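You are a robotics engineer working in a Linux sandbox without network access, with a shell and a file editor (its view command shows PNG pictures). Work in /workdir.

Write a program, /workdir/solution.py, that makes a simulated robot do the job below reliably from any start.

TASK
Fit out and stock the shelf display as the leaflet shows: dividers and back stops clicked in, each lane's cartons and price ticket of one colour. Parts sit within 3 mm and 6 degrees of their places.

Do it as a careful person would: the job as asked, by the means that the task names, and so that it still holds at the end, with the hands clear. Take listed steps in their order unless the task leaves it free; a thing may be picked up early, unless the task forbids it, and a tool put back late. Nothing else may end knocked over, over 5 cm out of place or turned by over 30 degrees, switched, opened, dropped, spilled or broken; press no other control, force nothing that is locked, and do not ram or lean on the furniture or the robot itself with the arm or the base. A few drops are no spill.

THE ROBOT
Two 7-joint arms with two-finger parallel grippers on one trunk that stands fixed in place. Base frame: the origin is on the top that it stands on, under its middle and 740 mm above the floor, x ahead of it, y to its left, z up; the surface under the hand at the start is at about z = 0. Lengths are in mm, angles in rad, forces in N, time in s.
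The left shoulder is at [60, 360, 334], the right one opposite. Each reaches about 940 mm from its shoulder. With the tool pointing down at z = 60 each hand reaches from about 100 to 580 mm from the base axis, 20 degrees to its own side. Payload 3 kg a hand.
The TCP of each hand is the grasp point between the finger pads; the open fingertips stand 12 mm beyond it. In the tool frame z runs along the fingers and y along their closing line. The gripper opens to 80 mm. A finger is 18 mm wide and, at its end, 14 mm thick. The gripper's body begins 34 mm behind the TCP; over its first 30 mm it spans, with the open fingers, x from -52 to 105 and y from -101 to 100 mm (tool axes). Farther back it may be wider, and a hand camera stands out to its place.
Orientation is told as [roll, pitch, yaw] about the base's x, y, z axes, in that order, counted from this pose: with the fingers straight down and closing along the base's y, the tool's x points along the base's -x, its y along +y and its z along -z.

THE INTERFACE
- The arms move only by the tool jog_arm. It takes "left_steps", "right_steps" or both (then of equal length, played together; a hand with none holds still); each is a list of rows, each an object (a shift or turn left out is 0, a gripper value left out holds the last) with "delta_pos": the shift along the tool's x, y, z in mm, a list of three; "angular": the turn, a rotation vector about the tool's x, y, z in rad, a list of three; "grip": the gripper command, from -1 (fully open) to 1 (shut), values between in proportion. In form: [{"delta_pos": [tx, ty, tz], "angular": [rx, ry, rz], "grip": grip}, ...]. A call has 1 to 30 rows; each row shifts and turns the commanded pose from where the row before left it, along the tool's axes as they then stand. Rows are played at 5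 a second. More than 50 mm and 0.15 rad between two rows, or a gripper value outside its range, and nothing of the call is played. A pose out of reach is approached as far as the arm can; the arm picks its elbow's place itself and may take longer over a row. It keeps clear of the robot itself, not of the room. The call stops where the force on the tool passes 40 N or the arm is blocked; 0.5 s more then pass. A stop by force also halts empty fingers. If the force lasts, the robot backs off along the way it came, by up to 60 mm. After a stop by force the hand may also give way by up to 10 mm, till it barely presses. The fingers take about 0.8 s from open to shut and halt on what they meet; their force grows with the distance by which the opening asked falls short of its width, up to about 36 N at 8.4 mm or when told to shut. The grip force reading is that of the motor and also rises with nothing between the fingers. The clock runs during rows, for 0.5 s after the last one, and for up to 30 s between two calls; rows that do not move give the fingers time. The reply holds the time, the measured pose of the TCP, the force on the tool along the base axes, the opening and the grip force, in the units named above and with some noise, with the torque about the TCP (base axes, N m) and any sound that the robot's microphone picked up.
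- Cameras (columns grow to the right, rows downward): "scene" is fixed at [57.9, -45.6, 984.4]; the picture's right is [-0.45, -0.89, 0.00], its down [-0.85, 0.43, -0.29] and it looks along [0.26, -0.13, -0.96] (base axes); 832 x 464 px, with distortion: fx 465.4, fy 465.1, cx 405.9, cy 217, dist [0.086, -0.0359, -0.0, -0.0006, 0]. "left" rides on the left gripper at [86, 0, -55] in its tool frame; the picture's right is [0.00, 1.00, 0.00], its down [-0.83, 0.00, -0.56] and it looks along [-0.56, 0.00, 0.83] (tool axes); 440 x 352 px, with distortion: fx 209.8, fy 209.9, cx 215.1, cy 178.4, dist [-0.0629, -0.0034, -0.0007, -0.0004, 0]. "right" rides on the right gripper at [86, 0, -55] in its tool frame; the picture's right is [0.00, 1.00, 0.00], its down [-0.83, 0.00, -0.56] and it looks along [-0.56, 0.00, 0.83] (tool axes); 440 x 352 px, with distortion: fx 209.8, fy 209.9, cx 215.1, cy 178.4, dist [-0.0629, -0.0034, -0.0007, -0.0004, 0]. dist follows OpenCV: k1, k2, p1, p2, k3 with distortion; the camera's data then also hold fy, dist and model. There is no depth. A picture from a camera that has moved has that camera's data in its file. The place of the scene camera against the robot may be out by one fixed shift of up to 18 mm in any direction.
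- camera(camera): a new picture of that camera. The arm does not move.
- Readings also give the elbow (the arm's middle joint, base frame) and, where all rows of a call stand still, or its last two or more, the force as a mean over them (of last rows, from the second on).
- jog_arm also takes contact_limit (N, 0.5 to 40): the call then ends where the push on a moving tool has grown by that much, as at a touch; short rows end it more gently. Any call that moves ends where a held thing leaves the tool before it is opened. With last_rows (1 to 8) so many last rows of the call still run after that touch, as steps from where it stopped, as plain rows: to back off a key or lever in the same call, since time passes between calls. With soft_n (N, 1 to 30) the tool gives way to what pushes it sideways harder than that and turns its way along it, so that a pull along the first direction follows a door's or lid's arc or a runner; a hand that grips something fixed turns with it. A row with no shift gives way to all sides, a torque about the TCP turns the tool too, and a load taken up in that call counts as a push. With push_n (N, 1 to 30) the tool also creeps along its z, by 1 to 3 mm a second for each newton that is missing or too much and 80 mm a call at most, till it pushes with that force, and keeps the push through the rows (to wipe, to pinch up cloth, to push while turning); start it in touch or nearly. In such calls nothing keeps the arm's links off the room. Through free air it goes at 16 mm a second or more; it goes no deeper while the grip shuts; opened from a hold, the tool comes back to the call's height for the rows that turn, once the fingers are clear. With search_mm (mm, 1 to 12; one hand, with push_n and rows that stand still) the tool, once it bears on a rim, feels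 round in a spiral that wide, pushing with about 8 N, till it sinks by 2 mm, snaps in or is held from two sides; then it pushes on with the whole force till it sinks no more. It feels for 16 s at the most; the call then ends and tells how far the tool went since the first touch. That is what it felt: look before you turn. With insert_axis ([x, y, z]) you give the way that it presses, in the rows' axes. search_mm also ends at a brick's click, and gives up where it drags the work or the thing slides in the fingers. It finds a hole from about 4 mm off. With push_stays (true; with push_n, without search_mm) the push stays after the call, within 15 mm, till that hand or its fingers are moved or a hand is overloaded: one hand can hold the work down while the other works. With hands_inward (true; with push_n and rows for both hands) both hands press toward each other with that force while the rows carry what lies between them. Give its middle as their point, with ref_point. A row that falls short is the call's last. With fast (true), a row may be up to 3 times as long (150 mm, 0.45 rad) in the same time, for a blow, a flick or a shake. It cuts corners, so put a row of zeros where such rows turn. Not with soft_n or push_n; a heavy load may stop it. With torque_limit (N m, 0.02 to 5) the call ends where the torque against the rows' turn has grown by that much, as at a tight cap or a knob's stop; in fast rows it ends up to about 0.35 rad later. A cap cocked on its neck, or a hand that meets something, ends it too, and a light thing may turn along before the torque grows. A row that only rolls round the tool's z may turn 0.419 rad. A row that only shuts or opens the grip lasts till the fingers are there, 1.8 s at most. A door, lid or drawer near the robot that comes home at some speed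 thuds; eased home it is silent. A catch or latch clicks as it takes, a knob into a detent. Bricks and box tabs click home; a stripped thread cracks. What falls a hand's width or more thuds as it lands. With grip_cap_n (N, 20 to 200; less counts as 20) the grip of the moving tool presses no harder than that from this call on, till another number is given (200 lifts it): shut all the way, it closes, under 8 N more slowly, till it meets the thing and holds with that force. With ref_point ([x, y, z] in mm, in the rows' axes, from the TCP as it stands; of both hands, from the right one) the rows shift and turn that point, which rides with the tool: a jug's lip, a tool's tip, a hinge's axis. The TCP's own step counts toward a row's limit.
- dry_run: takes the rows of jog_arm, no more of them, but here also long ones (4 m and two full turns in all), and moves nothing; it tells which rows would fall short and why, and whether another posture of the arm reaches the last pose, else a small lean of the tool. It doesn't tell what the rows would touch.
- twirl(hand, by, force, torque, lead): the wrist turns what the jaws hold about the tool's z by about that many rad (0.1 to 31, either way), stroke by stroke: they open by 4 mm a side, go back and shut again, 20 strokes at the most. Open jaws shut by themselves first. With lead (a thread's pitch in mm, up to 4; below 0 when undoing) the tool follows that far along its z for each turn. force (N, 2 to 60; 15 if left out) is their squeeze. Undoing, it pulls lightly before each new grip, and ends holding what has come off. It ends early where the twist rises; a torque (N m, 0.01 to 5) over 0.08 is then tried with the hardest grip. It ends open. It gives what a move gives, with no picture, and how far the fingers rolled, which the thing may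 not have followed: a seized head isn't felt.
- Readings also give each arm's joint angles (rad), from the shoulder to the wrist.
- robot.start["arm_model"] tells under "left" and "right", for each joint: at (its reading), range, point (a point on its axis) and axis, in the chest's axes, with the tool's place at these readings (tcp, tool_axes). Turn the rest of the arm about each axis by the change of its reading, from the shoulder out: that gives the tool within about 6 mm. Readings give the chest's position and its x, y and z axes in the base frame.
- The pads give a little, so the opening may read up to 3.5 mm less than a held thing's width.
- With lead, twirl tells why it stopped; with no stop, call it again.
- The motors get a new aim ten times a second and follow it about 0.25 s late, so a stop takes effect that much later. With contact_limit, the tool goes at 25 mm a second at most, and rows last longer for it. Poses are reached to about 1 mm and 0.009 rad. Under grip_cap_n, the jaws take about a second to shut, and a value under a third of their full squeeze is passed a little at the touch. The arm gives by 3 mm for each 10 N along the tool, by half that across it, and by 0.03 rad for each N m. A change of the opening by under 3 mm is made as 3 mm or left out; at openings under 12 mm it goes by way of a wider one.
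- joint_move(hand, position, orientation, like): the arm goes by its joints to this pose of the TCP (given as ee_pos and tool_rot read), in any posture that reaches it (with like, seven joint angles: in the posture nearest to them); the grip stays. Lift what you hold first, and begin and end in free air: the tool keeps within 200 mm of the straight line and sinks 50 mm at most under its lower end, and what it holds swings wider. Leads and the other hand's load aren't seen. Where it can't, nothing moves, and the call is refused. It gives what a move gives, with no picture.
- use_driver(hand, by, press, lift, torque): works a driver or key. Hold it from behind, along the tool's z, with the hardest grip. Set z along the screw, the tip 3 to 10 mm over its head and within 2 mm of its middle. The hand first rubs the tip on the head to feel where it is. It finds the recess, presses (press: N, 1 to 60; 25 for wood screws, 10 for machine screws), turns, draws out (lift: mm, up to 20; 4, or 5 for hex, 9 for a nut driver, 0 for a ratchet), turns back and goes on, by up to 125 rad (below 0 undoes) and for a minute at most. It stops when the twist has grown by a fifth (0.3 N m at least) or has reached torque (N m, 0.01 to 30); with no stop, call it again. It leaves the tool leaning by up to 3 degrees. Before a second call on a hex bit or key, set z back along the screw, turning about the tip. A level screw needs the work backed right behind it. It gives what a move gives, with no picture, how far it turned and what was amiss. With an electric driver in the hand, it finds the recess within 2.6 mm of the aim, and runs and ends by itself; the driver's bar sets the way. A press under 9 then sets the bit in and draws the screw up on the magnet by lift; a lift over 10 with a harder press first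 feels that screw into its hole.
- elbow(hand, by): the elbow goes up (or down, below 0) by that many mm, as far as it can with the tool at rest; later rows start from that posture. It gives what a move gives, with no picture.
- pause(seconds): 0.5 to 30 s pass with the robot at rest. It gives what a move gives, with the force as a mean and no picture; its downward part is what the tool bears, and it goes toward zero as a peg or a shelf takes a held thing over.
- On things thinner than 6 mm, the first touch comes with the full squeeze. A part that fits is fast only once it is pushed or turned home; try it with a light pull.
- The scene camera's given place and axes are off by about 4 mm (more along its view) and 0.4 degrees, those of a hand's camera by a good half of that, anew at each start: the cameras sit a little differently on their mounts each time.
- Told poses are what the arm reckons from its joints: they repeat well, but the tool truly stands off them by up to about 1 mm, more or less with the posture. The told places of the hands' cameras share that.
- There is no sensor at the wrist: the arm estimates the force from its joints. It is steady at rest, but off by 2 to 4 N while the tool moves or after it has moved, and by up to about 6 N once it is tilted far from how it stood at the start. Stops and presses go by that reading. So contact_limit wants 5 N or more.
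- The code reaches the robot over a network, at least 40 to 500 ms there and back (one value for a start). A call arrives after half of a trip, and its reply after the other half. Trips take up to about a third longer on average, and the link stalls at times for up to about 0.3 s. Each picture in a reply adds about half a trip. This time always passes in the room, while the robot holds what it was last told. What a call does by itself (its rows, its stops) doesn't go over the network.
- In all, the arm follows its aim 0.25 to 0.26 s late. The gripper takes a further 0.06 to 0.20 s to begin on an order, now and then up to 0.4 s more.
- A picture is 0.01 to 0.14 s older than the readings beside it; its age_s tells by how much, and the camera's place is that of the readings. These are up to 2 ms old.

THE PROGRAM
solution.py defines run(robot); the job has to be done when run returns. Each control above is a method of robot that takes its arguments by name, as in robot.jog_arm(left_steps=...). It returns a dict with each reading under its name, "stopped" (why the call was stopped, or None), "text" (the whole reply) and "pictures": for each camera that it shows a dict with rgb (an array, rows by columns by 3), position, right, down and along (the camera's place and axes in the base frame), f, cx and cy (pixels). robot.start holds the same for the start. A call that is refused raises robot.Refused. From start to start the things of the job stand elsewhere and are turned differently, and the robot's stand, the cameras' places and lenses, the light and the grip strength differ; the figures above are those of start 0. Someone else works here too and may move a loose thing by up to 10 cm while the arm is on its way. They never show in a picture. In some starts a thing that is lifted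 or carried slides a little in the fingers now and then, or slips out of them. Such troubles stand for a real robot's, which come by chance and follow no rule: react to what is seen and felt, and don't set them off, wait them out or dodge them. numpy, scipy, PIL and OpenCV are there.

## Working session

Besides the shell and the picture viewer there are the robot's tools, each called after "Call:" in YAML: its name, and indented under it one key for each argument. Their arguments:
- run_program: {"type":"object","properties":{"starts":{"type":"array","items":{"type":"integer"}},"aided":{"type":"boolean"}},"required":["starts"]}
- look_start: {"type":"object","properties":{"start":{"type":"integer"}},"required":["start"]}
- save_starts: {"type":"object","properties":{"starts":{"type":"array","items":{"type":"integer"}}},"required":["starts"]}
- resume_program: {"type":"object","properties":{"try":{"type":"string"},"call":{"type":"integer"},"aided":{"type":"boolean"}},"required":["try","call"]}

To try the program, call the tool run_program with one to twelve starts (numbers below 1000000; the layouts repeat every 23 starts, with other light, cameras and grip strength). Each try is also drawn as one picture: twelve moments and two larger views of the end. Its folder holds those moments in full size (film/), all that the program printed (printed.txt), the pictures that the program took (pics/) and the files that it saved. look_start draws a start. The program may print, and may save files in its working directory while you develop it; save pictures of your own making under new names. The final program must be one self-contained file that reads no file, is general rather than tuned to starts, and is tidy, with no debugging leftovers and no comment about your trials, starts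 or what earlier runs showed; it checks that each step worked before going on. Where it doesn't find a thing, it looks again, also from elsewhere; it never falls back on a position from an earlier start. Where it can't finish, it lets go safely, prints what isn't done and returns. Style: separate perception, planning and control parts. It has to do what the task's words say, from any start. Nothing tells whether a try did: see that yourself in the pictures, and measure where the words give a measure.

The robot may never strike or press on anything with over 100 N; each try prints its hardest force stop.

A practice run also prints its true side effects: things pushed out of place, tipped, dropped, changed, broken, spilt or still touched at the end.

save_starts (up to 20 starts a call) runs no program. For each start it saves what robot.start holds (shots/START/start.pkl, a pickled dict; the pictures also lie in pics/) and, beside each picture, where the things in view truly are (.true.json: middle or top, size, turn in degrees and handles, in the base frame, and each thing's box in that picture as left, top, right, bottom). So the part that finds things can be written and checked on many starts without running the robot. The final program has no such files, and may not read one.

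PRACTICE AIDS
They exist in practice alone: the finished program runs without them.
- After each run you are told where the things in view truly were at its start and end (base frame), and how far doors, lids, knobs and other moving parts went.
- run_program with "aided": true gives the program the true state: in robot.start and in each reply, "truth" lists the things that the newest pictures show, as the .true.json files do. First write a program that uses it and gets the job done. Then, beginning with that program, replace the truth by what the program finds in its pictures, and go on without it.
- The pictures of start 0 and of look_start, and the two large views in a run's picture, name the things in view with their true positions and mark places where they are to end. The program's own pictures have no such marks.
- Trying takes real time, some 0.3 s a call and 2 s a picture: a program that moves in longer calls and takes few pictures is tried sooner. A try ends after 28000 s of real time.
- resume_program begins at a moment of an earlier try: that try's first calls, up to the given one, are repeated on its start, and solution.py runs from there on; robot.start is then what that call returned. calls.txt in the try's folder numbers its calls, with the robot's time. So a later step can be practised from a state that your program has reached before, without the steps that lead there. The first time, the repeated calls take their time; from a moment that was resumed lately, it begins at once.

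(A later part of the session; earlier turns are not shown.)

```bash
cd /workdir; cat src/e_finding.py src/e_workplace.py src/e_zwatch.py
```

```text
# =============================================================================
# PERCEPTION: finding the bench, the kit and the cameras' true places
# =============================================================================

MAP_STEP = 4.0
MAP_POINTS = np.stack(np.meshgrid(np.arange(-120, 900, MAP_STEP), np.arange(-1300, 640, MAP_STEP), [0.0],
                                  indexing="ij"), -1)[:, :, 0]


def from_above(views, colour, z=0.0):
    """For each view a map of the colour on a level plane; NaN where the view does not show it."""
    points = MAP_POINTS + z * Z
    return np.array([np.where(view.shows(points), view.share_at(colour, points), np.nan) for view in views])


def bench_ends(views):
    """How far the bench's wood is seen to reach ahead and to the right."""
    wood = (np.nan_to_num(from_above(views, "wood")).max(0) > 0.6).astype(np.uint8)
    wood = cv2.morphologyEx(wood, cv2.MORPH_OPEN, np.ones((7, 7), np.uint8))
    _, labels, stats, _ = cv2.connectedComponentsWithStats(wood)
    wood = np.isin(labels, 1 + np.nonzero(stats[1:, cv2.CC_STAT_AREA] > 1500)[0])
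    if not wood.any():
        return 0.0, 0.0
    return MAP_POINTS[wood.sum(1) > 25, 0, 0].max(initial=0.0), MAP_POINTS[0, wood.sum(0) > 25, 1].min(initial=0.0)


def rough_mount(view, told):
    """A hand camera's place on its tool, from where a picture shows the finger pads."""
    view.camera, view.depth[:] = view.tool @ told, np.inf
    traces = Traces(view, pad_edges(view.opening).at(view.tool), reach=20)
    trials = grid_of(np.arange(-6.5, 6.6, 0.5), np.arange(-6.5, 6.6, 0.5), np.arange(-9, 11.1, 1.0))
    slope = -traces.sensitivity(view.eye)[:, :3] @ view.camera[:3, :3]
    return told @ pose(trials[traces.merit(trials @ slope.T).argmax()])


def calibrate(views, mounts, marks, others=Boxes(), pads=4.0):
    """The cameras' mounts that make all views agree on the finger pads and on marks given as (edges, pose)."""
    doubt = np.concatenate([[2.5, 2.5, 3.5, 0.005, 0.005, 0.005]] * 2 + [[3, 3, 0.03]] * len(marks))
    change = np.zeros(len(doubt))

    def mount(hand):
        own = change[6 * HANDS.index(hand):][:6]
        return mounts[hand] @ pose(own[:3], rot_of(own[3:]))

    for spread in (3, 2.5, 2, 1.5, 1.2, 1):
        square, pull = np.diag(1 / doubt ** 2), -change / doubt ** 2
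        for view in views:
            view.camera, depth = view.tool @ mount(view.hand), view.depth
            view.depth = np.full_like(depth, np.inf)
            found = [(Traces(view, pad_edges(view.opening).at(view.tool), reach=5), None)]
            view.depth = depth
            for k, (edges, where) in enumerate(marks):
                placed = edges.at(moved(where, change[12 + 3 * k:][:3] @ FLAT_MOVES))
                found.append((Traces(view, placed, others, reach=5), k))
            for traces, k in found:
                slope, first = np.zeros((len(traces), len(doubt))), 6 * HANDS.index(view.hand)
                slope[:, first:first + 6] = -traces.sensitivity(view.eye) @ np.kron(np.eye(2), view.camera[:3, :3])
                offset, strength = traces.nearest(spread)
                weight = robust_weights(offset, strength, spread)
                if k is None:
                    weight *= pads / sum(other.hand == view.hand for other in views)
                else:
                    slope[:, 12 + 3 * k:15 + 3 * k] = traces.sensitivity(marks[k][1][:3, 3]) @ FLAT_MOVES.T
                    weight *= 40 / (weight.sum() + 80)
                square, pull = square + slope.T @ (slope * weight[:, None]), pull + slope.T @ (weight * offset)
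        change += np.linalg.solve(square, pull)
    return {hand: mount(hand) for hand in HANDS}


def best_places(views, inside, around, yaws, z, count=1):
    """The best poses of a flat grey shape; it and the wood round it are given as boxes."""
    maps = from_above(views, "grey", z)
    vote = (np.nansum(2 * maps - 1, 0) / np.maximum(np.isfinite(maps).sum(0), 1)).astype(np.float32)
    cells = np.arange(-60, 61) * MAP_STEP
    cells = grid_of(cells, cells, [0.0]).reshape(len(cells), len(cells), 3)
    scores = []
    for yaw in yaws:
        shape, whole = (boxes.at(flat_pose(0, 0, yaw)).distance(cells).min(-1) <= 0 for boxes in (inside, around))
        rim = whole & ~shape
        scores.append(cv2.filter2D(vote, -1, shape / shape.sum() - rim / rim.sum(), borderType=cv2.BORDER_CONSTANT))
    scores, found = np.array(scores), []
    for _ in range(count):
        k, i, j = np.unravel_index(scores.argmax(), scores.shape)
        found.append(flat_pose(*MAP_POINTS[i, j, :2], yaws[k]))
        scores[:, max(i - 25, 0):i + 25, max(j - 25, 0):j + 25] = -9
    return found


def find_base(views):
    plate = BASE_BOXES[:1]
    rough = best_places(views, plate, plate.grown(14), np.arange(36) * np.pi / 36, PLATE, 2)
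    views = sorted(views, key=lambda view: -view.shows(apply(rough[0], BASE_EDGES.point)).sum())[:5]
    fits = [fit(BASE_EDGES[::4], BASE_BOXES, guess @ turn, views, (8, 8, 0.06))
            for guess in rough for turn in (np.eye(4), HALF_TURN)]
    best = max(fits, key=lambda found: found.match)
    return best.pose if best.match > 0.25 else None


def find_leaflet(views):
    """The leaflet's pose, and the lanes' colours from left to right as its view from above shows them."""
    rough = best_places(views, Boxes.spanning((-210, 210, 0, 24, -1, 1)), Boxes.spanning((-240, 240, -20, 24, -1, 1)),
                        np.linspace(-0.4, 0.4, 21) - np.pi / 2, 0.0, 3)
    left, right, low, high = LEAFLET_PLAN
    lanes = np.array([grid_of(np.linspace(-5, 5, 4) + (left + right) / 2 + 0.35 * PITCH * lane,
                              low + np.linspace(0.25, 0.55, 6) * (high - low), [0.0]) for lane in (-1, 0, 1)])
    for guess in rough:
        where = fit(LEAFLET_EDGES, Boxes(), guess, views, (14, 14, 0.04)).pose
        points = apply(where @ LEAFLET_SHEET, lanes)
        seen = np.array([view.shows(points) for view in views])
        shares = {colour: (np.array([view.share_at(colour, points) for view in views]) * seen).sum((0, 2))
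                  / np.maximum(seen.sum((0, 2)), 1) for colour in LANE_COLOURS}
        for order in itertools.permutations(LANE_COLOURS):
            if min(shares[colour][lane] for lane, colour in enumerate(order)) > 0.25:
                return where, order
    return None, None


def silhouette(view, boxes):
    """The boxes' shape in the picture, with a margin, and the pixel at which it begins."""
    corners = boxes.corners()
    pixels = np.clip(view.pixels(corners).reshape(-1, 2), -150, 600)
    origin = np.floor(pixels.min(0)).astype(int) - 3
    shape = np.zeros(np.ceil(pixels.max(0) - origin + 4).astype(int)[::-1], np.float32)
    for outline in corners:
        view.paint(shape, outline, 1.0, origin)
    return shape, origin


def colour_votes(view, colour):
    """For each pixel: 1 for the colour, -1 for the bench, little for the rest: print, gloss or things in front."""
    share = cv2.morphologyEx(view.share(colour), cv2.MORPH_CLOSE, np.ones((5, 5), np.uint8))
    return (share - (1 - share) * (0.25 + 0.75 * view.share("wood"))) * np.isinf(view.depth)


def sightings(view, kind, colour, rests, floor_at):
    """Rough poses at which the kind's silhouette fits the picture's patches of a colour."""
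    vote, found, pad = colour_votes(view, colour), [], 400
    _, _, stats, centres = cv2.connectedComponentsWithStats((vote > 0.2).astype(np.uint8))
    vote = np.pad(vote, pad)
    for (_, _, width, height, area), centre in zip(stats[1:], centres[1:]):
        trials, reach = [], min(int(max(width, height) / 2) + 2, 90)
        for rest in rests if area > 40 else ():
            middle = apply(rest, kind.middle)[2]
            floor = floor_at(view.at_height(centre, middle))
            if floor is None:
                continue
            x, y, _ = view.at_height(centre, floor + middle)
            for yaw in np.arange(0, 2 * np.pi / len(kind.likenesses), min(0.262, 8 / kind.size[:2].max())):
                shape, origin = silhouette(view, kind.boxes.at(flat_pose(x, y, yaw, floor) @ rest))
                if area < 0.3 * shape.sum():
                    continue
                rim = 0.7 * (cv2.dilate(shape, np.ones((7, 7), np.uint8)) - shape)
                (left, top), (right, bottom) = origin + pad - reach, origin + pad + reach + shape.shape[::-1]
                score = cv2.matchTemplate(vote[top:bottom, left:right], shape - rim, cv2.TM_CCORR)
                _, best, _, shift = cv2.minMaxLoc(score / (shape.sum() + rim.sum()))
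                spot = view.at_height(centre + shift - reach, floor + middle)
                trials.append((best, flat_pose(*spot[:2], yaw, floor) @ rest))
        found += distinct([trial for trial in trials if trial[0] > 0.4], kind, 12, 0.5)[:3]
    return found


def distinct(rated, kind, distance, angle):
    """The best of the rated poses, leaving out those near a better one."""
    kept = []
    for score, where in sorted(rated, key=lambda entry: -entry[0]):
        if all(np.any(np.array(misplacement(kind, where, other)) > (distance, angle)) for _, other in kept):
            kept.append((score, where))
    return kept


def misplacement(kind, a, b):
    """Distance between the middles of two poses of a part, and the least angle between them."""
    cosine = max((np.trace(a[:3, :3].T @ (b @ like)[:3, :3]) - 1) / 2 for like in kind.likenesses)
    return np.linalg.norm(apply(a, kind.middle) - apply(b, kind.middle)), np.arccos(np.clip(cosine, -1, 1))


def agreement(views, kind, colour, where):
    """How well the pictures' colours bear out a part at a pose: up to 1."""
    total = weight = 0.0
    for view in views:
        if view.shows(apply(where, kind.middle)[None])[0]:
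            shape, (left, top) = silhouette(view, kind.boxes.at(where))
            vote = np.pad(colour_votes(view, colour), 400)[top + 400:, left + 400:][:shape.shape[0], :shape.shape[1]]
            total, weight = total + (vote * shape).sum() / shape.sum(), weight + (np.abs(vote) * shape).sum() / shape.sum()
    return total / max(weight, 0.5)


def find_loose(views, kind, colour, rests, floor_at, others):
    """Poses of the parts of one kind and colour that the pictures show, the surest first."""
    rough = distinct([entry for view in views for entry in sightings(view, kind, colour, rests, floor_at)], kind, 9, 0.3)
    rated = []
    for _, guess in rough[:24]:
        if agreement(views, kind, colour, guess) > 0.2:
            found = fit(kind.edges[colour], kind.boxes, guess, views, (8, 8, 8 / kind.size[:2].max()), others=others)
            rated.append((found.match * agreement(views, kind, colour, found.pose), found.pose))
    kept = []
    for score, where in sorted(rated, key=lambda entry: -entry[0]):
        if kind.boxes.at(where).gap(Boxes.joined(kind.boxes.at(other) for _, other in kept)) > -2:
            kept.append((score, where))
    return kept


def holder_model(holder):
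    edges = Edges.joined(kind.edges[kind.colours[0]].at(where) for kind, where in holder.poses() if kind is not TICKET)
    return edges, Boxes.joined([holder.boxes()] + [kind.boxes.at(where) for kind, where in holder.poses()
                                                   if kind is not FENCE])


def find_holder(holder, guesses, views):
    fits = [fit(*holder_model(holder), guess, views, (6, 6, 0.06)) for guess in guesses]
    best = max(fits, key=lambda found: found.match, default=None)
    return best.pose if best and best.match > 0.3 else None


def ticket_colours(views, poses, others):
    """The colours of the tickets at these poses; there is one of each."""
    face = grid_of(np.linspace(-22, 22, 12), [-1.5, 1.5], np.linspace(12, 30, 7))
    shares = []
    for where in poses:
        points = apply(where, face)
        seen = [view.shows(points, others + TICKET.boxes.at(where)) for view in views]
        shares.append({colour: sum((view.share_at(colour, points) * some).sum() for view, some in zip(views, seen))
                       for colour in LANE_COLOURS})
    return max(itertools.permutations(LANE_COLOURS),
               key=lambda order: sum(np.sqrt(share[colour]) for share, colour in zip(shares, order)))


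# =============================================================================
# PERCEPTION: what is known of the workplace
# =============================================================================

BENCH_FRONT = -85.0
TALLEST = 270.0  # nothing on the bench stands higher than this
TALLEST_PART = 140.0
TALLEST_LOOSE = 90.0


@dataclass(eq=False)
class Part:
    kind: Kind
    colour: str
    pose: np.ndarray
    seat: Seat = None
    mishaps: Counter = field(default_factory=Counter)  # for each hand and grasp

    @property
    def edges(self):
        return self.kind.edges[self.colour]

    @property
    def name(self):
        return self.kind.name if len(self.kind.colours) == 1 else f"{self.colour} {self.kind.name}"

    def boxes(self):
        return self.kind.boxes.at(self.pose)

    def middle(self):
        return apply(self.pose, self.kind.middle)


class Workplace:
    """The bench and the things on it, as the pictures have shown them."""

    def __init__(self):
        self.ahead = self.right = 0.0
        self.leaflet = self.lanes = self.base = self.rack = self.tray = None
        self.parts, self.lost = [], []

    def holders(self):
        return [(holder, where) for holder, where in ((RACK, self.rack), (TRAY, self.tray)) if where is not None]

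    def left(self):
        """Where the kit ends to the left; other people's things may stand beyond."""
        boxes = Boxes.joined([holder.boxes().at(where) for holder, where in self.holders()] + [BASE_BOXES.at(self.base)])
        return boxes.corners()[..., 1].max() + 25

    def room(self, height=0.0):
        """Walls, leaflet and the bench, filled to a height; what is not known is taken to be full."""
        known = all(thing is not None for thing in (self.leaflet, self.base, self.rack))
        left = self.left() if known else -2500
        boxes = Boxes.spanning((BENCH_FRONT, 1500, -2500, 2500, -100, height if known else TALLEST_PART),
                               (self.ahead, 1500, -2500, 2500, 0, 2000), (-1000, 1500, -2500, self.right, 0, 2000),
                               (170, 400, left, 2500, 0, 75), (400, 1500, left, 2500, 0, TALLEST))
        return boxes + LEAFLET_BOXES.at(self.leaflet) if known else boxes

    def things(self, without=(), fine=True):
        """The base, the holders and the parts."""
        fixed = [holder.boxes().at(where) for holder, where in self.holders()]
        if self.base is not None:
            fixed.append((BASE_BOXES if fine else BASE_BULK).at(self.base))
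        return Boxes.joined(fixed + [part.boxes() for part in self.parts if part not in without])

    def candidates(self, seat):
        return [part for part in self.parts
                if part.kind is seat.kind and part.colour == seat.colour(self.lanes) and not part.seat]

    def open_seats(self, seats):
        return [seat for seat in seats if all(part.seat is not seat for part in self.parts)]

    def move_base(self, where):
        """Notes a new pose of the base, and of the parts that ride on it."""
        where = flat_pose(*where[:2, 3], yaw_of(where))
        for part in self.parts:
            if part.seat or self.floor_at(part.middle()) == PLATE:
                part.pose = where @ inverse(self.base) @ part.pose
        self.base = where

    def lose(self, part):
        part.seat = None
        self.parts = [other for other in self.parts if other is not part]
        self.lost.append(part)

    def note(self, part, where, seat=None):
        part.pose, part.seat = where, seat
        self.parts = [other for other in self.parts if other is not part] + [part]
        self.lost = [other for other in self.lost if other is not part]

    def without(self, parts, base=False):
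        other = copy.copy(self)
        other.parts, other.base = [part for part in self.parts if part not in parts], None if base else self.base
        return other

    def filled(self, seats):
        """The workplace as it will be once these seats are filled."""
        later = self
        for seat in seats:
            later = later.without(later.candidates(seat)[:1])
            later.parts.append(Part(seat.kind, seat.colour(self.lanes), self.base @ seat.pose, seat))
        return later

    def floor_at(self, point):
        """The height of what a thing would lie on there, or None beyond the kit's part of the bench."""
        if not (BENCH_FRONT < point[0] < self.ahead and self.right < point[1] < 640):
            return None
        boards = [(holder.boxes(), where) for holder, where in self.holders()] + [(BASE_BOXES, self.base)]
        for boxes, where in boards:
            if where is not None and boxes[:1].at(where).distance((point[0], point[1], 1.0))[0] <= 0:
                return 2 * boxes.half[0, 2]
        return 0.0

    def note_walls(self, views):
        """The walls stand where the bench is seen to end, and beyond wherever the arms have been."""
        arms = np.vstack([sphere_places(hand, views[0].joints[hand]) for hand in HANDS])
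        radius = np.tile(SPHERES[:, 3], 2)
        ahead, right = bench_ends(views)
        self.ahead, self.right = max(ahead, (arms[:, 0] + radius).max()), min(right, (arms[:, 1] - radius).min())

    def read_survey(self, views):
        """Finds the kit as it was laid out, and tells what is missing."""
        def on_board(point):
            return None if self.floor_at(point) is None else BOARD

        self.base = find_base(views)
        self.leaflet, self.lanes = find_leaflet(views)
        headers = find_loose(views, HEADER, "yellow", HEADER.rests[:1], on_board, Boxes())[:2]
        self.rack = find_holder(RACK, [where @ like @ inverse(RACK.poses()[-1][1]) for _, where in headers
                                       for like in HEADER.likenesses], views)
        stops = find_loose(views, STOP, "purple", STOP.rests[:1], on_board, Boxes())[:3]
        self.tray = find_holder(TRAY, [where @ inverse(stand) for _, where in stops for stand in TRAY_STOPS], views)
        self.parts = [Part(kind, kind.colours[0], where @ stand)
                      for holder, where in self.holders() for kind, stand in holder.poses()]
        tickets = [part for part in self.parts if part.kind is TICKET]
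        for ticket, colour in zip(tickets, ticket_colours(views, [part.pose for part in tickets], self.things(tickets))):
            ticket.colour = colour
        missing = [name for name in ("leaflet", "base", "rack", "tray") if getattr(self, name) is None]
        for kind, colour, count in [(STOP, "purple", 3)] + [(CARTON, colour, 2) for colour in LANE_COLOURS]:
            found = find_loose(views, kind, colour, kind.rests, self.floor_at, self.things())
            found = [Part(kind, colour, where) for score, where in found[:count] if score > 0.12]
            self.parts += found
            missing += [kind.name] * (count - len(found))
        return missing

    def marks(self):
        """Things that stand flat and sharp enough to calibrate the cameras on."""
        return ([(BASE_EDGES[::2], self.base)] + [(holder_model(holder)[0], where) for holder, where in self.holders()]
                + [(part.edges, part.pose) for part in self.parts if part.kind is CARTON and part.pose[2, 2] > 0.999])


# =============================================================================
# PERCEPTION: keeping up with what moves
# =============================================================================

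FOUND, SURE = 0.1, 0.25  # how well the pictures must bear out a part
ENOUGH_EDGES = 30


class Watch:
    """Keeps what is known of the workplace in step with new pictures. `load` is the boxes of a part in a hand."""

    def __init__(self, place):
        self.place = place

    def locate(self, part, views, doubt, load=Boxes(), free=False):
        """Fits a part near its known pose; one that does not stand squarely, or is `free`, may also tilt."""
        kind = part.kind
        doubts = (doubt, doubt, 2 * doubt / kind.size[:2].max(), min(doubt, 4.0), *[min(doubt / 35, 0.12)] * 2)
        count = 6 if free or part.pose[2, 2] < 0.99999 else 3
        found = fit(part.edges, kind.boxes, part.pose, views, doubts[:count], ALL_MOVES[:count],
                    self.place.things([part]) + load)
        return Fit(found.pose if free else self._settled(kind, found.pose),
                   found.match * agreement(views, kind, part.colour, found.pose), found.seen)

    def _settled(self, kind, where):
        """The pose in which the part rests squarely on what is under it, if that is near."""
        rest, middle = kind.rest_of(where), apply(where, kind.middle)
        square = flat_pose(0, 0, yaw_of(where @ inverse(rest)), self.place.floor_at(middle) or 0.0) @ rest
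        square = shifted(square, (middle - apply(square, kind.middle)) * (1, 1, 0))
        distance, angle = misplacement(kind, where, square)
        return square if distance < 1.5 and angle < 0.05 else where

    def locate_base(self, views, doubt, load=Boxes()):
        """The base's pose as these pictures give it, its height included; None if they do not show it there."""
        others = Boxes.joined([load] + [part.boxes() for part in self.place.parts])
        found = fit(BASE_EDGES, BASE_BOXES, self.place.base, views, (doubt, doubt, doubt / 120, 0.8), LEVEL_MOVES, others)
        if found.match < 0.3 or found.seen < ENOUGH_EDGES:
            return None
        self.place.move_base(found.pose)
        return found.pose

    def locate_held(self, part, held, view):
        """A part's pose in the tool's frame; between the pads it may have slid and turned."""
        x, y, z = view.tool[:3, :3].T
        moves = np.array([[*x, 0, 0, 0], [*z, 0, 0, 0], [0, 0, 0, *y], [*y, 0, 0, 0], [0, 0, 0, *x], [0, 0, 0, *z]])
        near, far = (fit(part.edges, part.kind.boxes, view.tool @ held, [view], (*doubt, 0.8, 0.012, 0.012), moves,
                         pivot=view.tool[:3, 3]) for doubt in ((1.5, 1.0, 0.02), (8, 8, 0.2)))
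        return inverse(view.tool) @ (far if far.match > 1.15 * near.match + 0.04 else near).pose

    def locate_offered(self, part, where, view, giving):
        """The pose of a part that the other hand holds out."""
        return fit(part.edges, part.kind.boxes, where, [view], (3, 3, 0.03, 3, 0.03, 0.03), ALL_MOVES, giving).pose

    def update(self, views, point, load):
        """Goes by pictures from several sides of a point: finds the base and the parts, and judges the seats."""
        place = self.place
        if any(view.shows(place.base[None, :3, 3])[0] for view in views) and self.locate_base(views, 8.0, load) is None:
            where = find_base(views)
            if where is not None:
                place.move_base(where)
        near = [part for part in place.parts if np.linalg.norm(part.middle() - point) < 200]
        self.review(views, near, load)
        for part in place.parts:
            if part.seat and is_off(part, place.base @ part.seat.pose, 2.7, 0.09):
                part.seat = None

    def review(self, views, parts, load=Boxes()):
        """Checks these parts, and looks for any that show where none was known. Returns those that have moved."""
        place, changed = self.place, []
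        fits = {part: self.locate(part, views, 6.0, load) for part in parts}
        fits = {part: found for part, found in fits.items() if found.seen >= ENOUGH_EDGES}
        doubtful = [part for part, found in fits.items() if found.match < SURE]
        for part, found in fits.items():
            if part not in doubtful and is_off(part, found.pose, 3.0, 0.1):
                place.note(part, found.pose)
                changed.append(part)
        unseen = [part for part in place.parts if part not in fits and not part.seat and part.kind in (CARTON, STOP)]
        known = Boxes.joined([load] + [part.boxes() for part in place.parts if part not in doubtful])
        views = [view.without(known.grown(3.0)) for view in views]
        sought = place.lost + doubtful + unseen
        for kind, colour in dict.fromkeys((part.kind, part.colour) for part in sought):
            owners = [part for part in sought if (part.kind, part.colour) == (kind, colour)]
            for score, where in find_loose(views, kind, colour, kind.rests, place.floor_at, known)[:len(owners)]:
                part = min(owners, key=lambda one: misplacement(kind, one.pose, where)[0] + 500 * (one in unseen))
                if score > (SURE if part in unseen else max(FOUND, 1.3 * fits[part].match if part in fits else 0)):
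                    owners.remove(part)
                    if part in place.lost or is_off(part, where, 3.0, 0.1):
                        place.note(part, where)
                        changed.append(part)
            for part in owners:
                if part in doubtful and fits[part].match < FOUND / 3:
                    place.lose(part)
                    changed.append(part)
        return changed


def is_off(part, where, distance, angle):
    return bool(np.any(np.array(misplacement(part.kind, part.pose, where)) > (distance, angle)))
```

```bash
cd /workdir; cat src/f_motion.py src/g_grasps.py
```

```text
# =============================================================================
# PLANNING: postures and ways through free space
# =============================================================================

PARKED = np.array([0.0, -0.9, 0.0, 2.0, 0.0, 1.2, 0.0])
JOINT_SWEEP = np.array([800.0, 800, 550, 600, 280, 280, 130])
SELF_PAIRS = ((0, 5), (0, 6), (0, 7), (1, 5), (1, 6), (1, 7), (2, 6), (2, 7), (3, 7))


class Space:
    """The room as one arm meets it, with the other arm at rest and, maybe, a load in the hand."""

    def __init__(self, hand, obstacles, other_joints, load=None):
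        self.hand, self.load = hand, load
        self.obstacles = obstacles + TRUNK
        self.radius, self.link = SPHERES[:, 3], SPHERE_LINK
        if load is not None:
            self.radius = np.concatenate([self.radius, load[:, 3]])
            self.link = np.concatenate([self.link, [HAND_LINK] * len(load)])
        self.other = sphere_places(other_hand(hand), other_joints)
        self.pairs = np.nonzero(sum(np.outer(self.link == a, self.link == b) for a, b in SELF_PAIRS))

    def clearance(self, joints, near_work=False):
        """Least distance for each posture. Near the work, the room of the hand itself is judged elsewhere."""
        places = sphere_places(self.hand, np.atleast_2d(joints), self.load)
        spared = (self.link == HAND_LINK) & near_work
        outer = (self.link >= 2) & ~spared
        room = (self.obstacles.distance(places[:, outer]).min(-1) - self.radius[outer]).min(-1)
        i, j = self.pairs
        own = np.linalg.norm(places[:, i] - places[:, j], axis=-1) - self.radius[i] - self.radius[j]
        own[:, (self.link[i] == 0) & spared[j]] = np.inf
        square = (places ** 2).sum(-1)[..., None] - 2 * places @ self.other.T + (self.other ** 2).sum(-1)
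        other = np.sqrt(np.maximum(square, 0)) - self.radius[:, None] - SPHERES[:, 3]
        other[:, np.outer(spared, np.isin(SPHERE_LINK, (0, HAND_LINK)))] = np.inf
        return np.minimum(room, np.minimum(own.min(-1), other.min((1, 2)) - 12.0))

    def line_is_free(self, a, b, margins):
        """Whether the straight way between two postures keeps the wanted room; less is asked near its ends."""
        length = np.linalg.norm((b - a) * JOINT_SWEEP)
        share = np.linspace(0, 1, int(length / 22) + 2)
        wanted = np.minimum(margins[1], np.minimum(margins[0] + 0.1 * share * length,
                                                   margins[2] + 0.1 * (1 - share) * length))
        for some in (slice(None, None, 6), slice(None)):
            if (self.clearance(a + share[some, None] * (b - a)) < wanted[some] - 0.5).any():
                return False
        return True

    def way(self, start, goal, rng, margin=25.0):
        """Postures that lead from start to goal by free straight lines, or None."""
        ends = np.minimum(self.clearance([start, goal]) - 2.0, margin)

        def free(a, b):
            at = [ends[0] if q is start else ends[1] if q is goal else margin for q in (a, b)]
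            return self.line_is_free(a, b, (at[0], margin, at[1]))

        if free(start, goal):
            return [goal]
        for rise in (60, 130, 220):
            raised = [follow(self.hand, q, shifted(tool_pose(self.hand, q), rise * Z))[0] for q in (start, goal)]
            chain = [start] + raised + [goal]
            if limit_margin(np.array(raised)).min() > 0.03 and all(map(free, chain, chain[1:])):
                return self._shortened(chain, free)[1:]
        chain = self._grow_trees(start, goal, free, rng)
        return chain and self._shortened(chain, free)[1:]

    @staticmethod
    def _shortened(chain, free):
        short, at = [chain[0]], 0
        while at < len(chain) - 1:
            at = next(k for k in range(len(chain) - 1, at, -1) if k == at + 1 or free(chain[at], chain[k]))
            short.append(chain[at])
        return short

    @staticmethod
    def _grow_trees(start, goal, free, rng):
        """Grows a random tree from either end till the two meet."""
        trees = [[(start, None)], [(goal, None)]]

        def nearest(tree, q):
            return int(np.argmin([np.linalg.norm((node - q) * JOINT_SWEEP) for node, _ in tree]))

        def trail(tree, k):
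            return [] if k is None else trail(tree, tree[k][1]) + [tree[k][0]]

        for turn in range(500):
            mine, theirs = trees[turn % 2], trees[1 - turn % 2]
            aim = start + rng.random() * (goal - start) + rng.normal(size=7) * (0.35 + turn / 400)
            aim = np.clip(aim, JOINT_LOW + 0.08, JOINT_HIGH - 0.08)
            k = nearest(mine, aim)
            step = aim - mine[k][0]
            node = mine[k][0] + step * min(1.0, 450 / np.linalg.norm(step * JOINT_SWEEP))
            if not free(mine[k][0], node):
                continue
            mine.append((node, k))
            k = nearest(theirs, node)
            if free(node, theirs[k][0]):
                chain = trail(mine, len(mine) - 1) + trail(theirs, k)[::-1]
                return chain[::-1] if turn % 2 else chain
        return None

    def rated_postures(self, tools, near_work=False, margin=8.0, start=None):
        """Postures at the last tool pose, and their costs, in which the arm has followed all the poses; best first."""
        joints = postures(self.hand, tools[0]) if start is None else start
        joints = joints[np.abs(joints[:, 2]) < 1.6]
        cost = np.zeros(len(joints))
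        for k, tool in enumerate(tools):
            if k and len(joints):
                joints, reached = follow(self.hand, joints, tool)
                keep = reached & (limit_margin(joints) > 0.04)
                joints, cost = joints[keep], cost[keep]
            if not len(joints):
                break
            room = self.clearance(joints, near_work)
            cost = np.maximum(cost, posture_cost(self.hand, joints) + 3 * np.exp(-np.maximum(room, 0) / 20))
            joints, cost = joints[room > margin], cost[room > margin]
        order = np.argsort(cost)
        return joints[order], cost[order]


def spheres_round(boxes):
    """Small spheres (x, y, z, radius) spread over the boxes."""
    points = [middle + grid_of(*[np.linspace(-h, h, int(h / 22) + 2) if h > 5 else [0.0] for h in half]) @ axes.T
              for middle, half, axes in zip(boxes.middle, boxes.half, boxes.axes)]
    return np.pad(np.vstack(points), ((0, 0), (0, 1)), constant_values=9.0)


def other_hand(hand):
    return HANDS[1 - HANDS.index(hand)]


def posture_cost(hand, joints):
    """Low for an upright elbow, far from joint limits and from stretched or singular postures."""
    agility = np.linalg.svd(jacobian(hand, link_frames(hand, joints)), compute_uv=False)[:, -1]
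    return (0.25 * joints[:, 2] ** 2 + 0.12 * joints[:, 4] ** 2 + 0.1 * joints[:, 0] ** 2
            + 3 * np.exp(-limit_margin(joints) / 0.12) + 4 * np.exp(-agility / 0.07))


def camera_pose(eye, heading, tilt):
    """A camera that looks down, tilted toward a heading, with the fingers on that side."""
    return pose(eye, rot_z(heading) @ rot_y(-tilt) @ np.array([[0.0, 1, 0], [1, 0, 0], [0, 0, -1]]))


def cameras_round(point, distance, heading):
    """Camera poses that show a point clear of the fingers, those nearest to the heading first."""
    for turn in (0, 0.35, -0.35, 0.7, -0.7):
        for tilt in (0.55, 0.35, 0.8):
            back = rot_z(heading + turn) @ rot_y(-tilt + 0.1) @ Z
            yield camera_pose(point + distance * back, heading + turn, tilt)


# =============================================================================
# PLANNING: grasps, and how a hand gets to a part or to its place
# =============================================================================

HEADROOM = 32.0  # how far a travelling hand or load stays above the parts
TAKING_PLAY = 2.5  # the least room between an open finger and a part that is to be taken
# Ways up from a grasp: the heading from the line away from the shoulder, the length along it, and the tool's outward lean.
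SLANTS = [(0, 0, 0), (0, 70, 0), (0, 60, -0.35), (0, 70, 0.35), (0, 100, -0.6), (0, 130, 0.6), (np.pi, 70, 0),
          *[(turn, 70, lean) for lean in (0, -0.4) for turn in (1.3, -1.3)]]
PAD_POINTS = grid_of(np.arange(-8.5, 9), [0.0], np.arange(-2.5, 12))  # one to a square mm


@dataclass(eq=False)
class Grasp:
    """The tool's pose in a part's frame, and the part's width there. Only a firm grasp puts a part into its seat."""
    tool: np.ndarray
    width: float
    cost: float
    firm: bool


def pinches(kind, axis, width, tips, leans, cost=0.0, toward=-Z, skew=0.0, firm=True):
    """Grasps with the fingertips at these points, leaning about their closing line by some degrees from a direction.

    Those that leave the pads too little to hold, or bring the palm against the part, are left out."""
    found = []
    for tip, lean, closing in itertools.product(tips, np.radians(leans), (axis, -axis)):
        along = rot_of(lean * axis) @ toward
        axes = np.column_stack([np.cross(closing, along), closing, along])
        tool = pose(np.array(tip) - FINGER_REACH * along, axes)
        held = (kind.boxes.distance(apply(tool, PAD_POINTS + (width / 2 - 0.5) * Y)).min(1) < 0).sum()
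        if held >= 15 and PALM.at(tool).gap(kind.boxes) > 2:
            found.append(Grasp(pose(turn=rot_z(skew)) @ tool, width, cost + abs(lean) + 25 / held, firm))
    return found


def both_ways(*values):
    return sorted({side * value for value in values for side in (-1, 1)}, key=abs)


def flat_pinches(kind, axis, width, spot, normal):
    """Grasps of a flat part's edges, for when it lies on either face; the fingertips stay 0.7 mm over the bench."""
    depth = kind.size @ normal / 2 - 0.7
    return [grasp for side in (-1, 1) for grasp in
            pinches(kind, axis, width, [spot - side * depth * normal], [0], toward=-side * normal, firm=False)]


def divider_grasps(kind):
    leans = both_ways(0, 15, 30, 40)
    return (pinches(kind, X, 7, [(0, 9, 31)], leans) + pinches(kind, X, 7, [(0, 28, 33), (0, -14, 27)], leans, 0.6)
            + pinches(kind, X, 7, [(0, 58, 34), (0, -45, 20)], both_ways(0, 10, 25), 1.0, firm=False)
            + flat_pinches(kind, Z, 50, np.array([0, 55, 25]), X))


def stop_grasps(kind):
    return (pinches(kind, Y, 4, [(0, -15, 42)], both_ways(0, 15, 30, 45))
            + pinches(kind, Y, 4, [(x, -15, 46) for x in (-9, 0, 9)], both_ways(0, 15, 30), 0.8)
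            + pinches(kind, X, 36, [(0, y, 50) for y in (-20, -15, -10)], both_ways(0, 20), 1.0, firm=False)
            + pinches(kind, X, 36, [(0, y, 3) for y in (-4, 4, 9)], both_ways(0, 15, 30), toward=-Y, firm=False)
            + pinches(kind, X, 36, [(0, -9.3, 7.7)], [45], 1.0, toward=-Y, firm=False)
            + pinches(kind, X, 36, [(0, -2, 9)], (-10, -30, -50), toward=Y, firm=False)
            + [grasp for side in (-1, 1) for grasp in
               pinches(kind, Z, 6, [(6 * side, 7, 3)], [0], toward=-side * X, firm=False)])


def fence_grasps(kind):
    leans = both_ways(0, 8, 15, 30, 45)
    return (pinches(kind, Y, 3, [(0, 0, 21), (0, 0, 27)], leans)
            + pinches(kind, Y, 3, [(x, 0, 25) for x in (-13, 13)], leans, 0.6)
            + pinches(kind, X, 44, [(0, 0, 24)], leans)
            + pinches(kind, X, 44, [(0, y, 30) for y in (-5, 0, 5)], leans, 0.4)
            + flat_pinches(kind, X, 44, np.array([0, 0, 10]), Y))


def carton_grasps(kind):
    leans = both_ways(0, 8, 15, 30, 45, 60)
    return (pinches(kind, X, 50, [(0, 0, z) for z in (60, 67, 71)], leans)
            + pinches(kind, X, 50, [(0, y, 68) for y in (-8, 8)], leans, 0.5)
            + pinches(kind, Y, 34, [(0, 0, 62), (0, 0, 69)], leans)
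            + pinches(kind, Y, 34, [(x, 0, 64) for x in (-15, 15)], leans, 0.7)
            + [grasp for skew in both_ways(0.2, 0.4) for grasp in
               pinches(kind, Y, 34, [(x, 0, 62) for x in (-12, 12)], both_ways(15, 45), 2.5, skew=skew, firm=False)])


def ticket_grasps(kind):
    leans = both_ways(0, 4, 8, 14, 22, 30, 40, 50, 58)
    return (pinches(kind, X, 48, [(0, 0, 16), (0, 0, 22)], leans)
            + pinches(kind, X, 48, [(0, y, z) for y in (-4, 4) for z in (17, 22)], leans, 0.5)
            + pinches(kind, Y, 3, [(0, 0, 16)], both_ways(0, 15, 30))
            + flat_pinches(kind, X, 48, np.array([0, 0, 7]), Y))


GRASPS = {DIVIDER: divider_grasps(DIVIDER), STOP: stop_grasps(STOP), FENCE: fence_grasps(FENCE),
          CARTON: carton_grasps(CARTON), TICKET: ticket_grasps(TICKET),
          HEADER: pinches(HEADER, Y, 4, [(0, 0, 106)], both_ways(0, 15, 30)),
          **{kind: pinches(kind, Y, kind.size[1], [(0, 0, max(1.5, kind.size[2] - 14))], [0]) for kind, _ in HANDLES}}


@dataclass
class Access:
    """How a hand gets down to a grasp: tool poses from over the `height` on, and postures for the first of them."""
    hand: str
    grasp: Grasp
    opening: float
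    height: float
    tools: list
    joints: np.ndarray
    costs: np.ndarray

    @property
    def cost(self):
        return self.costs[0]


class Station:
    """A pose at which a part can be taken or left, with what stands round it.

    `rim` is the height of the socket or clip there, and `cost` that of the part's further way."""

    def __init__(self, place, part, where, cost=0.0, seat=None, rim=0.0):
        self.part, self.where, self.cost, self.seat, self.rim = part, where, cost, seat, rim
        self.on_base = inverse(place.base) @ where if abs(where[2, 3] - PLATE) < 0.01 else None
        self.room = place.room()
        self.fine = self.room + place.things([part]) + FOOT_ROOM
        self.coarse = self.room + place.things([part], fine=False)
        self.spaces = {hand: Space(hand, self.coarse, PARKED) for hand in HANDS}
        self.finger_room = functools.cache(self._finger_room)
        self.postures = functools.cache(self._postures)
        self.access = functools.cache(self._access)

    def _finger_room(self, grasp):
        """The widest useful opening that fits there, and what the tightness costs."""
        tool = self.where @ grasp.tool
        palm_room = PALM.at(tool).gap(self.fine) if tool[2, 2] < -0.45 else 0
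        if palm_room > 2:
            for play, room in ((7, 1.5), (5, 1.5), (3.5, 1.5), (TAKING_PLAY, 1), (1.6, 0)):
                opening = min(grasp.width + 2 * play + 24 * (not grasp.firm and self.part.kind is CARTON), FULL_OPENING)
                if finger_boxes(opening).at(tool).gap(self.fine) > room:
                    return opening, 1.0 / play + 1.5 * np.exp(-palm_room / 4)
        return 0.0, np.inf

    def _postures(self, hand, grasp):
        return self.spaces[hand].rated_postures([self.where @ grasp.tool], near_work=True)

    def least_cost(self, hand, grasp, taking):
        """A cost that the access with this hand and grasp will not fall below."""
        opening, tightness = self.finger_room(grasp) if grasp.firm or not self.seat else (0.0, np.inf)
        if opening < grasp.width + 2 * TAKING_PLAY * taking:
            return np.inf
        return tightness + self.postures(hand, grasp)[1].min(initial=np.inf)

    def _ways_up(self, hand, grasp, opening):
        """Chains of tool poses: straight up, or else slanting off, as near the arm's own foot or at full stretch."""
        tool = self.where @ grasp.tool
        body = hand_boxes(opening) + self.part.kind.boxes.at(inverse(grasp.tool))
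        outward = unit((tool[:3, 3] - SHOULDER[hand]) * (1, 1, 0))
        for (turn, length, lean), height in itertools.product(SLANTS, (TALLEST_PART, TALLEST_LOOSE)):
            top = moved(tool, np.concatenate([length * rot_z(turn) @ outward, lean * np.cross(Z, outward)]))
            top = shifted(top, (height + HEADROOM - body.at(top).corners()[..., 2].min()) * Z)
            lows = [[shifted(tool, low * Z)] for low in (35, 55, 85) if low < top[2, 3] - tool[2, 3]]
            detour = 0.003 * length + abs(lean) + 0.8 * (height < TALLEST_PART)
            yield height, [[tool, *low, top] for low in (lows if length else [[]])], detour

    def _is_free(self, tools, grasp, opening):
        load = self.part.kind.boxes.at(inverse(grasp.tool))
        for tool in spaced(tools, 15)[1:]:
            aside = np.linalg.norm(tool[:2, 3] - tools[0][:2, 3]) > 1
            if (PALM.at(tool).gap(self.fine) < 2 + 3 * aside
                    or finger_boxes(opening).at(tool).gap(self.fine) < 4 * aside
                    or load.at(tool).gap(self.coarse if aside else self.room) < 1 + 5 * aside):
                return False
        return hand_boxes(opening).at(tools[-1]).gap(self.fine) > 15

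    def _access(self, hand, grasp):
        opening, tightness = self.finger_room(grasp)
        start, least = self.postures(hand, grasp)
        found = []
        for height, chains, detour in self._ways_up(hand, grasp, opening):
            for tools in chains:
                joints, costs = self.spaces[hand].rated_postures(spaced(tools, 50), near_work=True, start=start[:30:2])
                if not len(joints):
                    break
                if self._is_free(tools, grasp, opening):
                    found.append(Access(hand, grasp, opening, height, tools[::-1], joints, costs + tightness + detour))
                    break
            if found and (found[-1].cost < least[0] + tightness + 1.2 or len(found) > 2):
                break
        return min(found, key=lambda access: access.cost, default=None)
```

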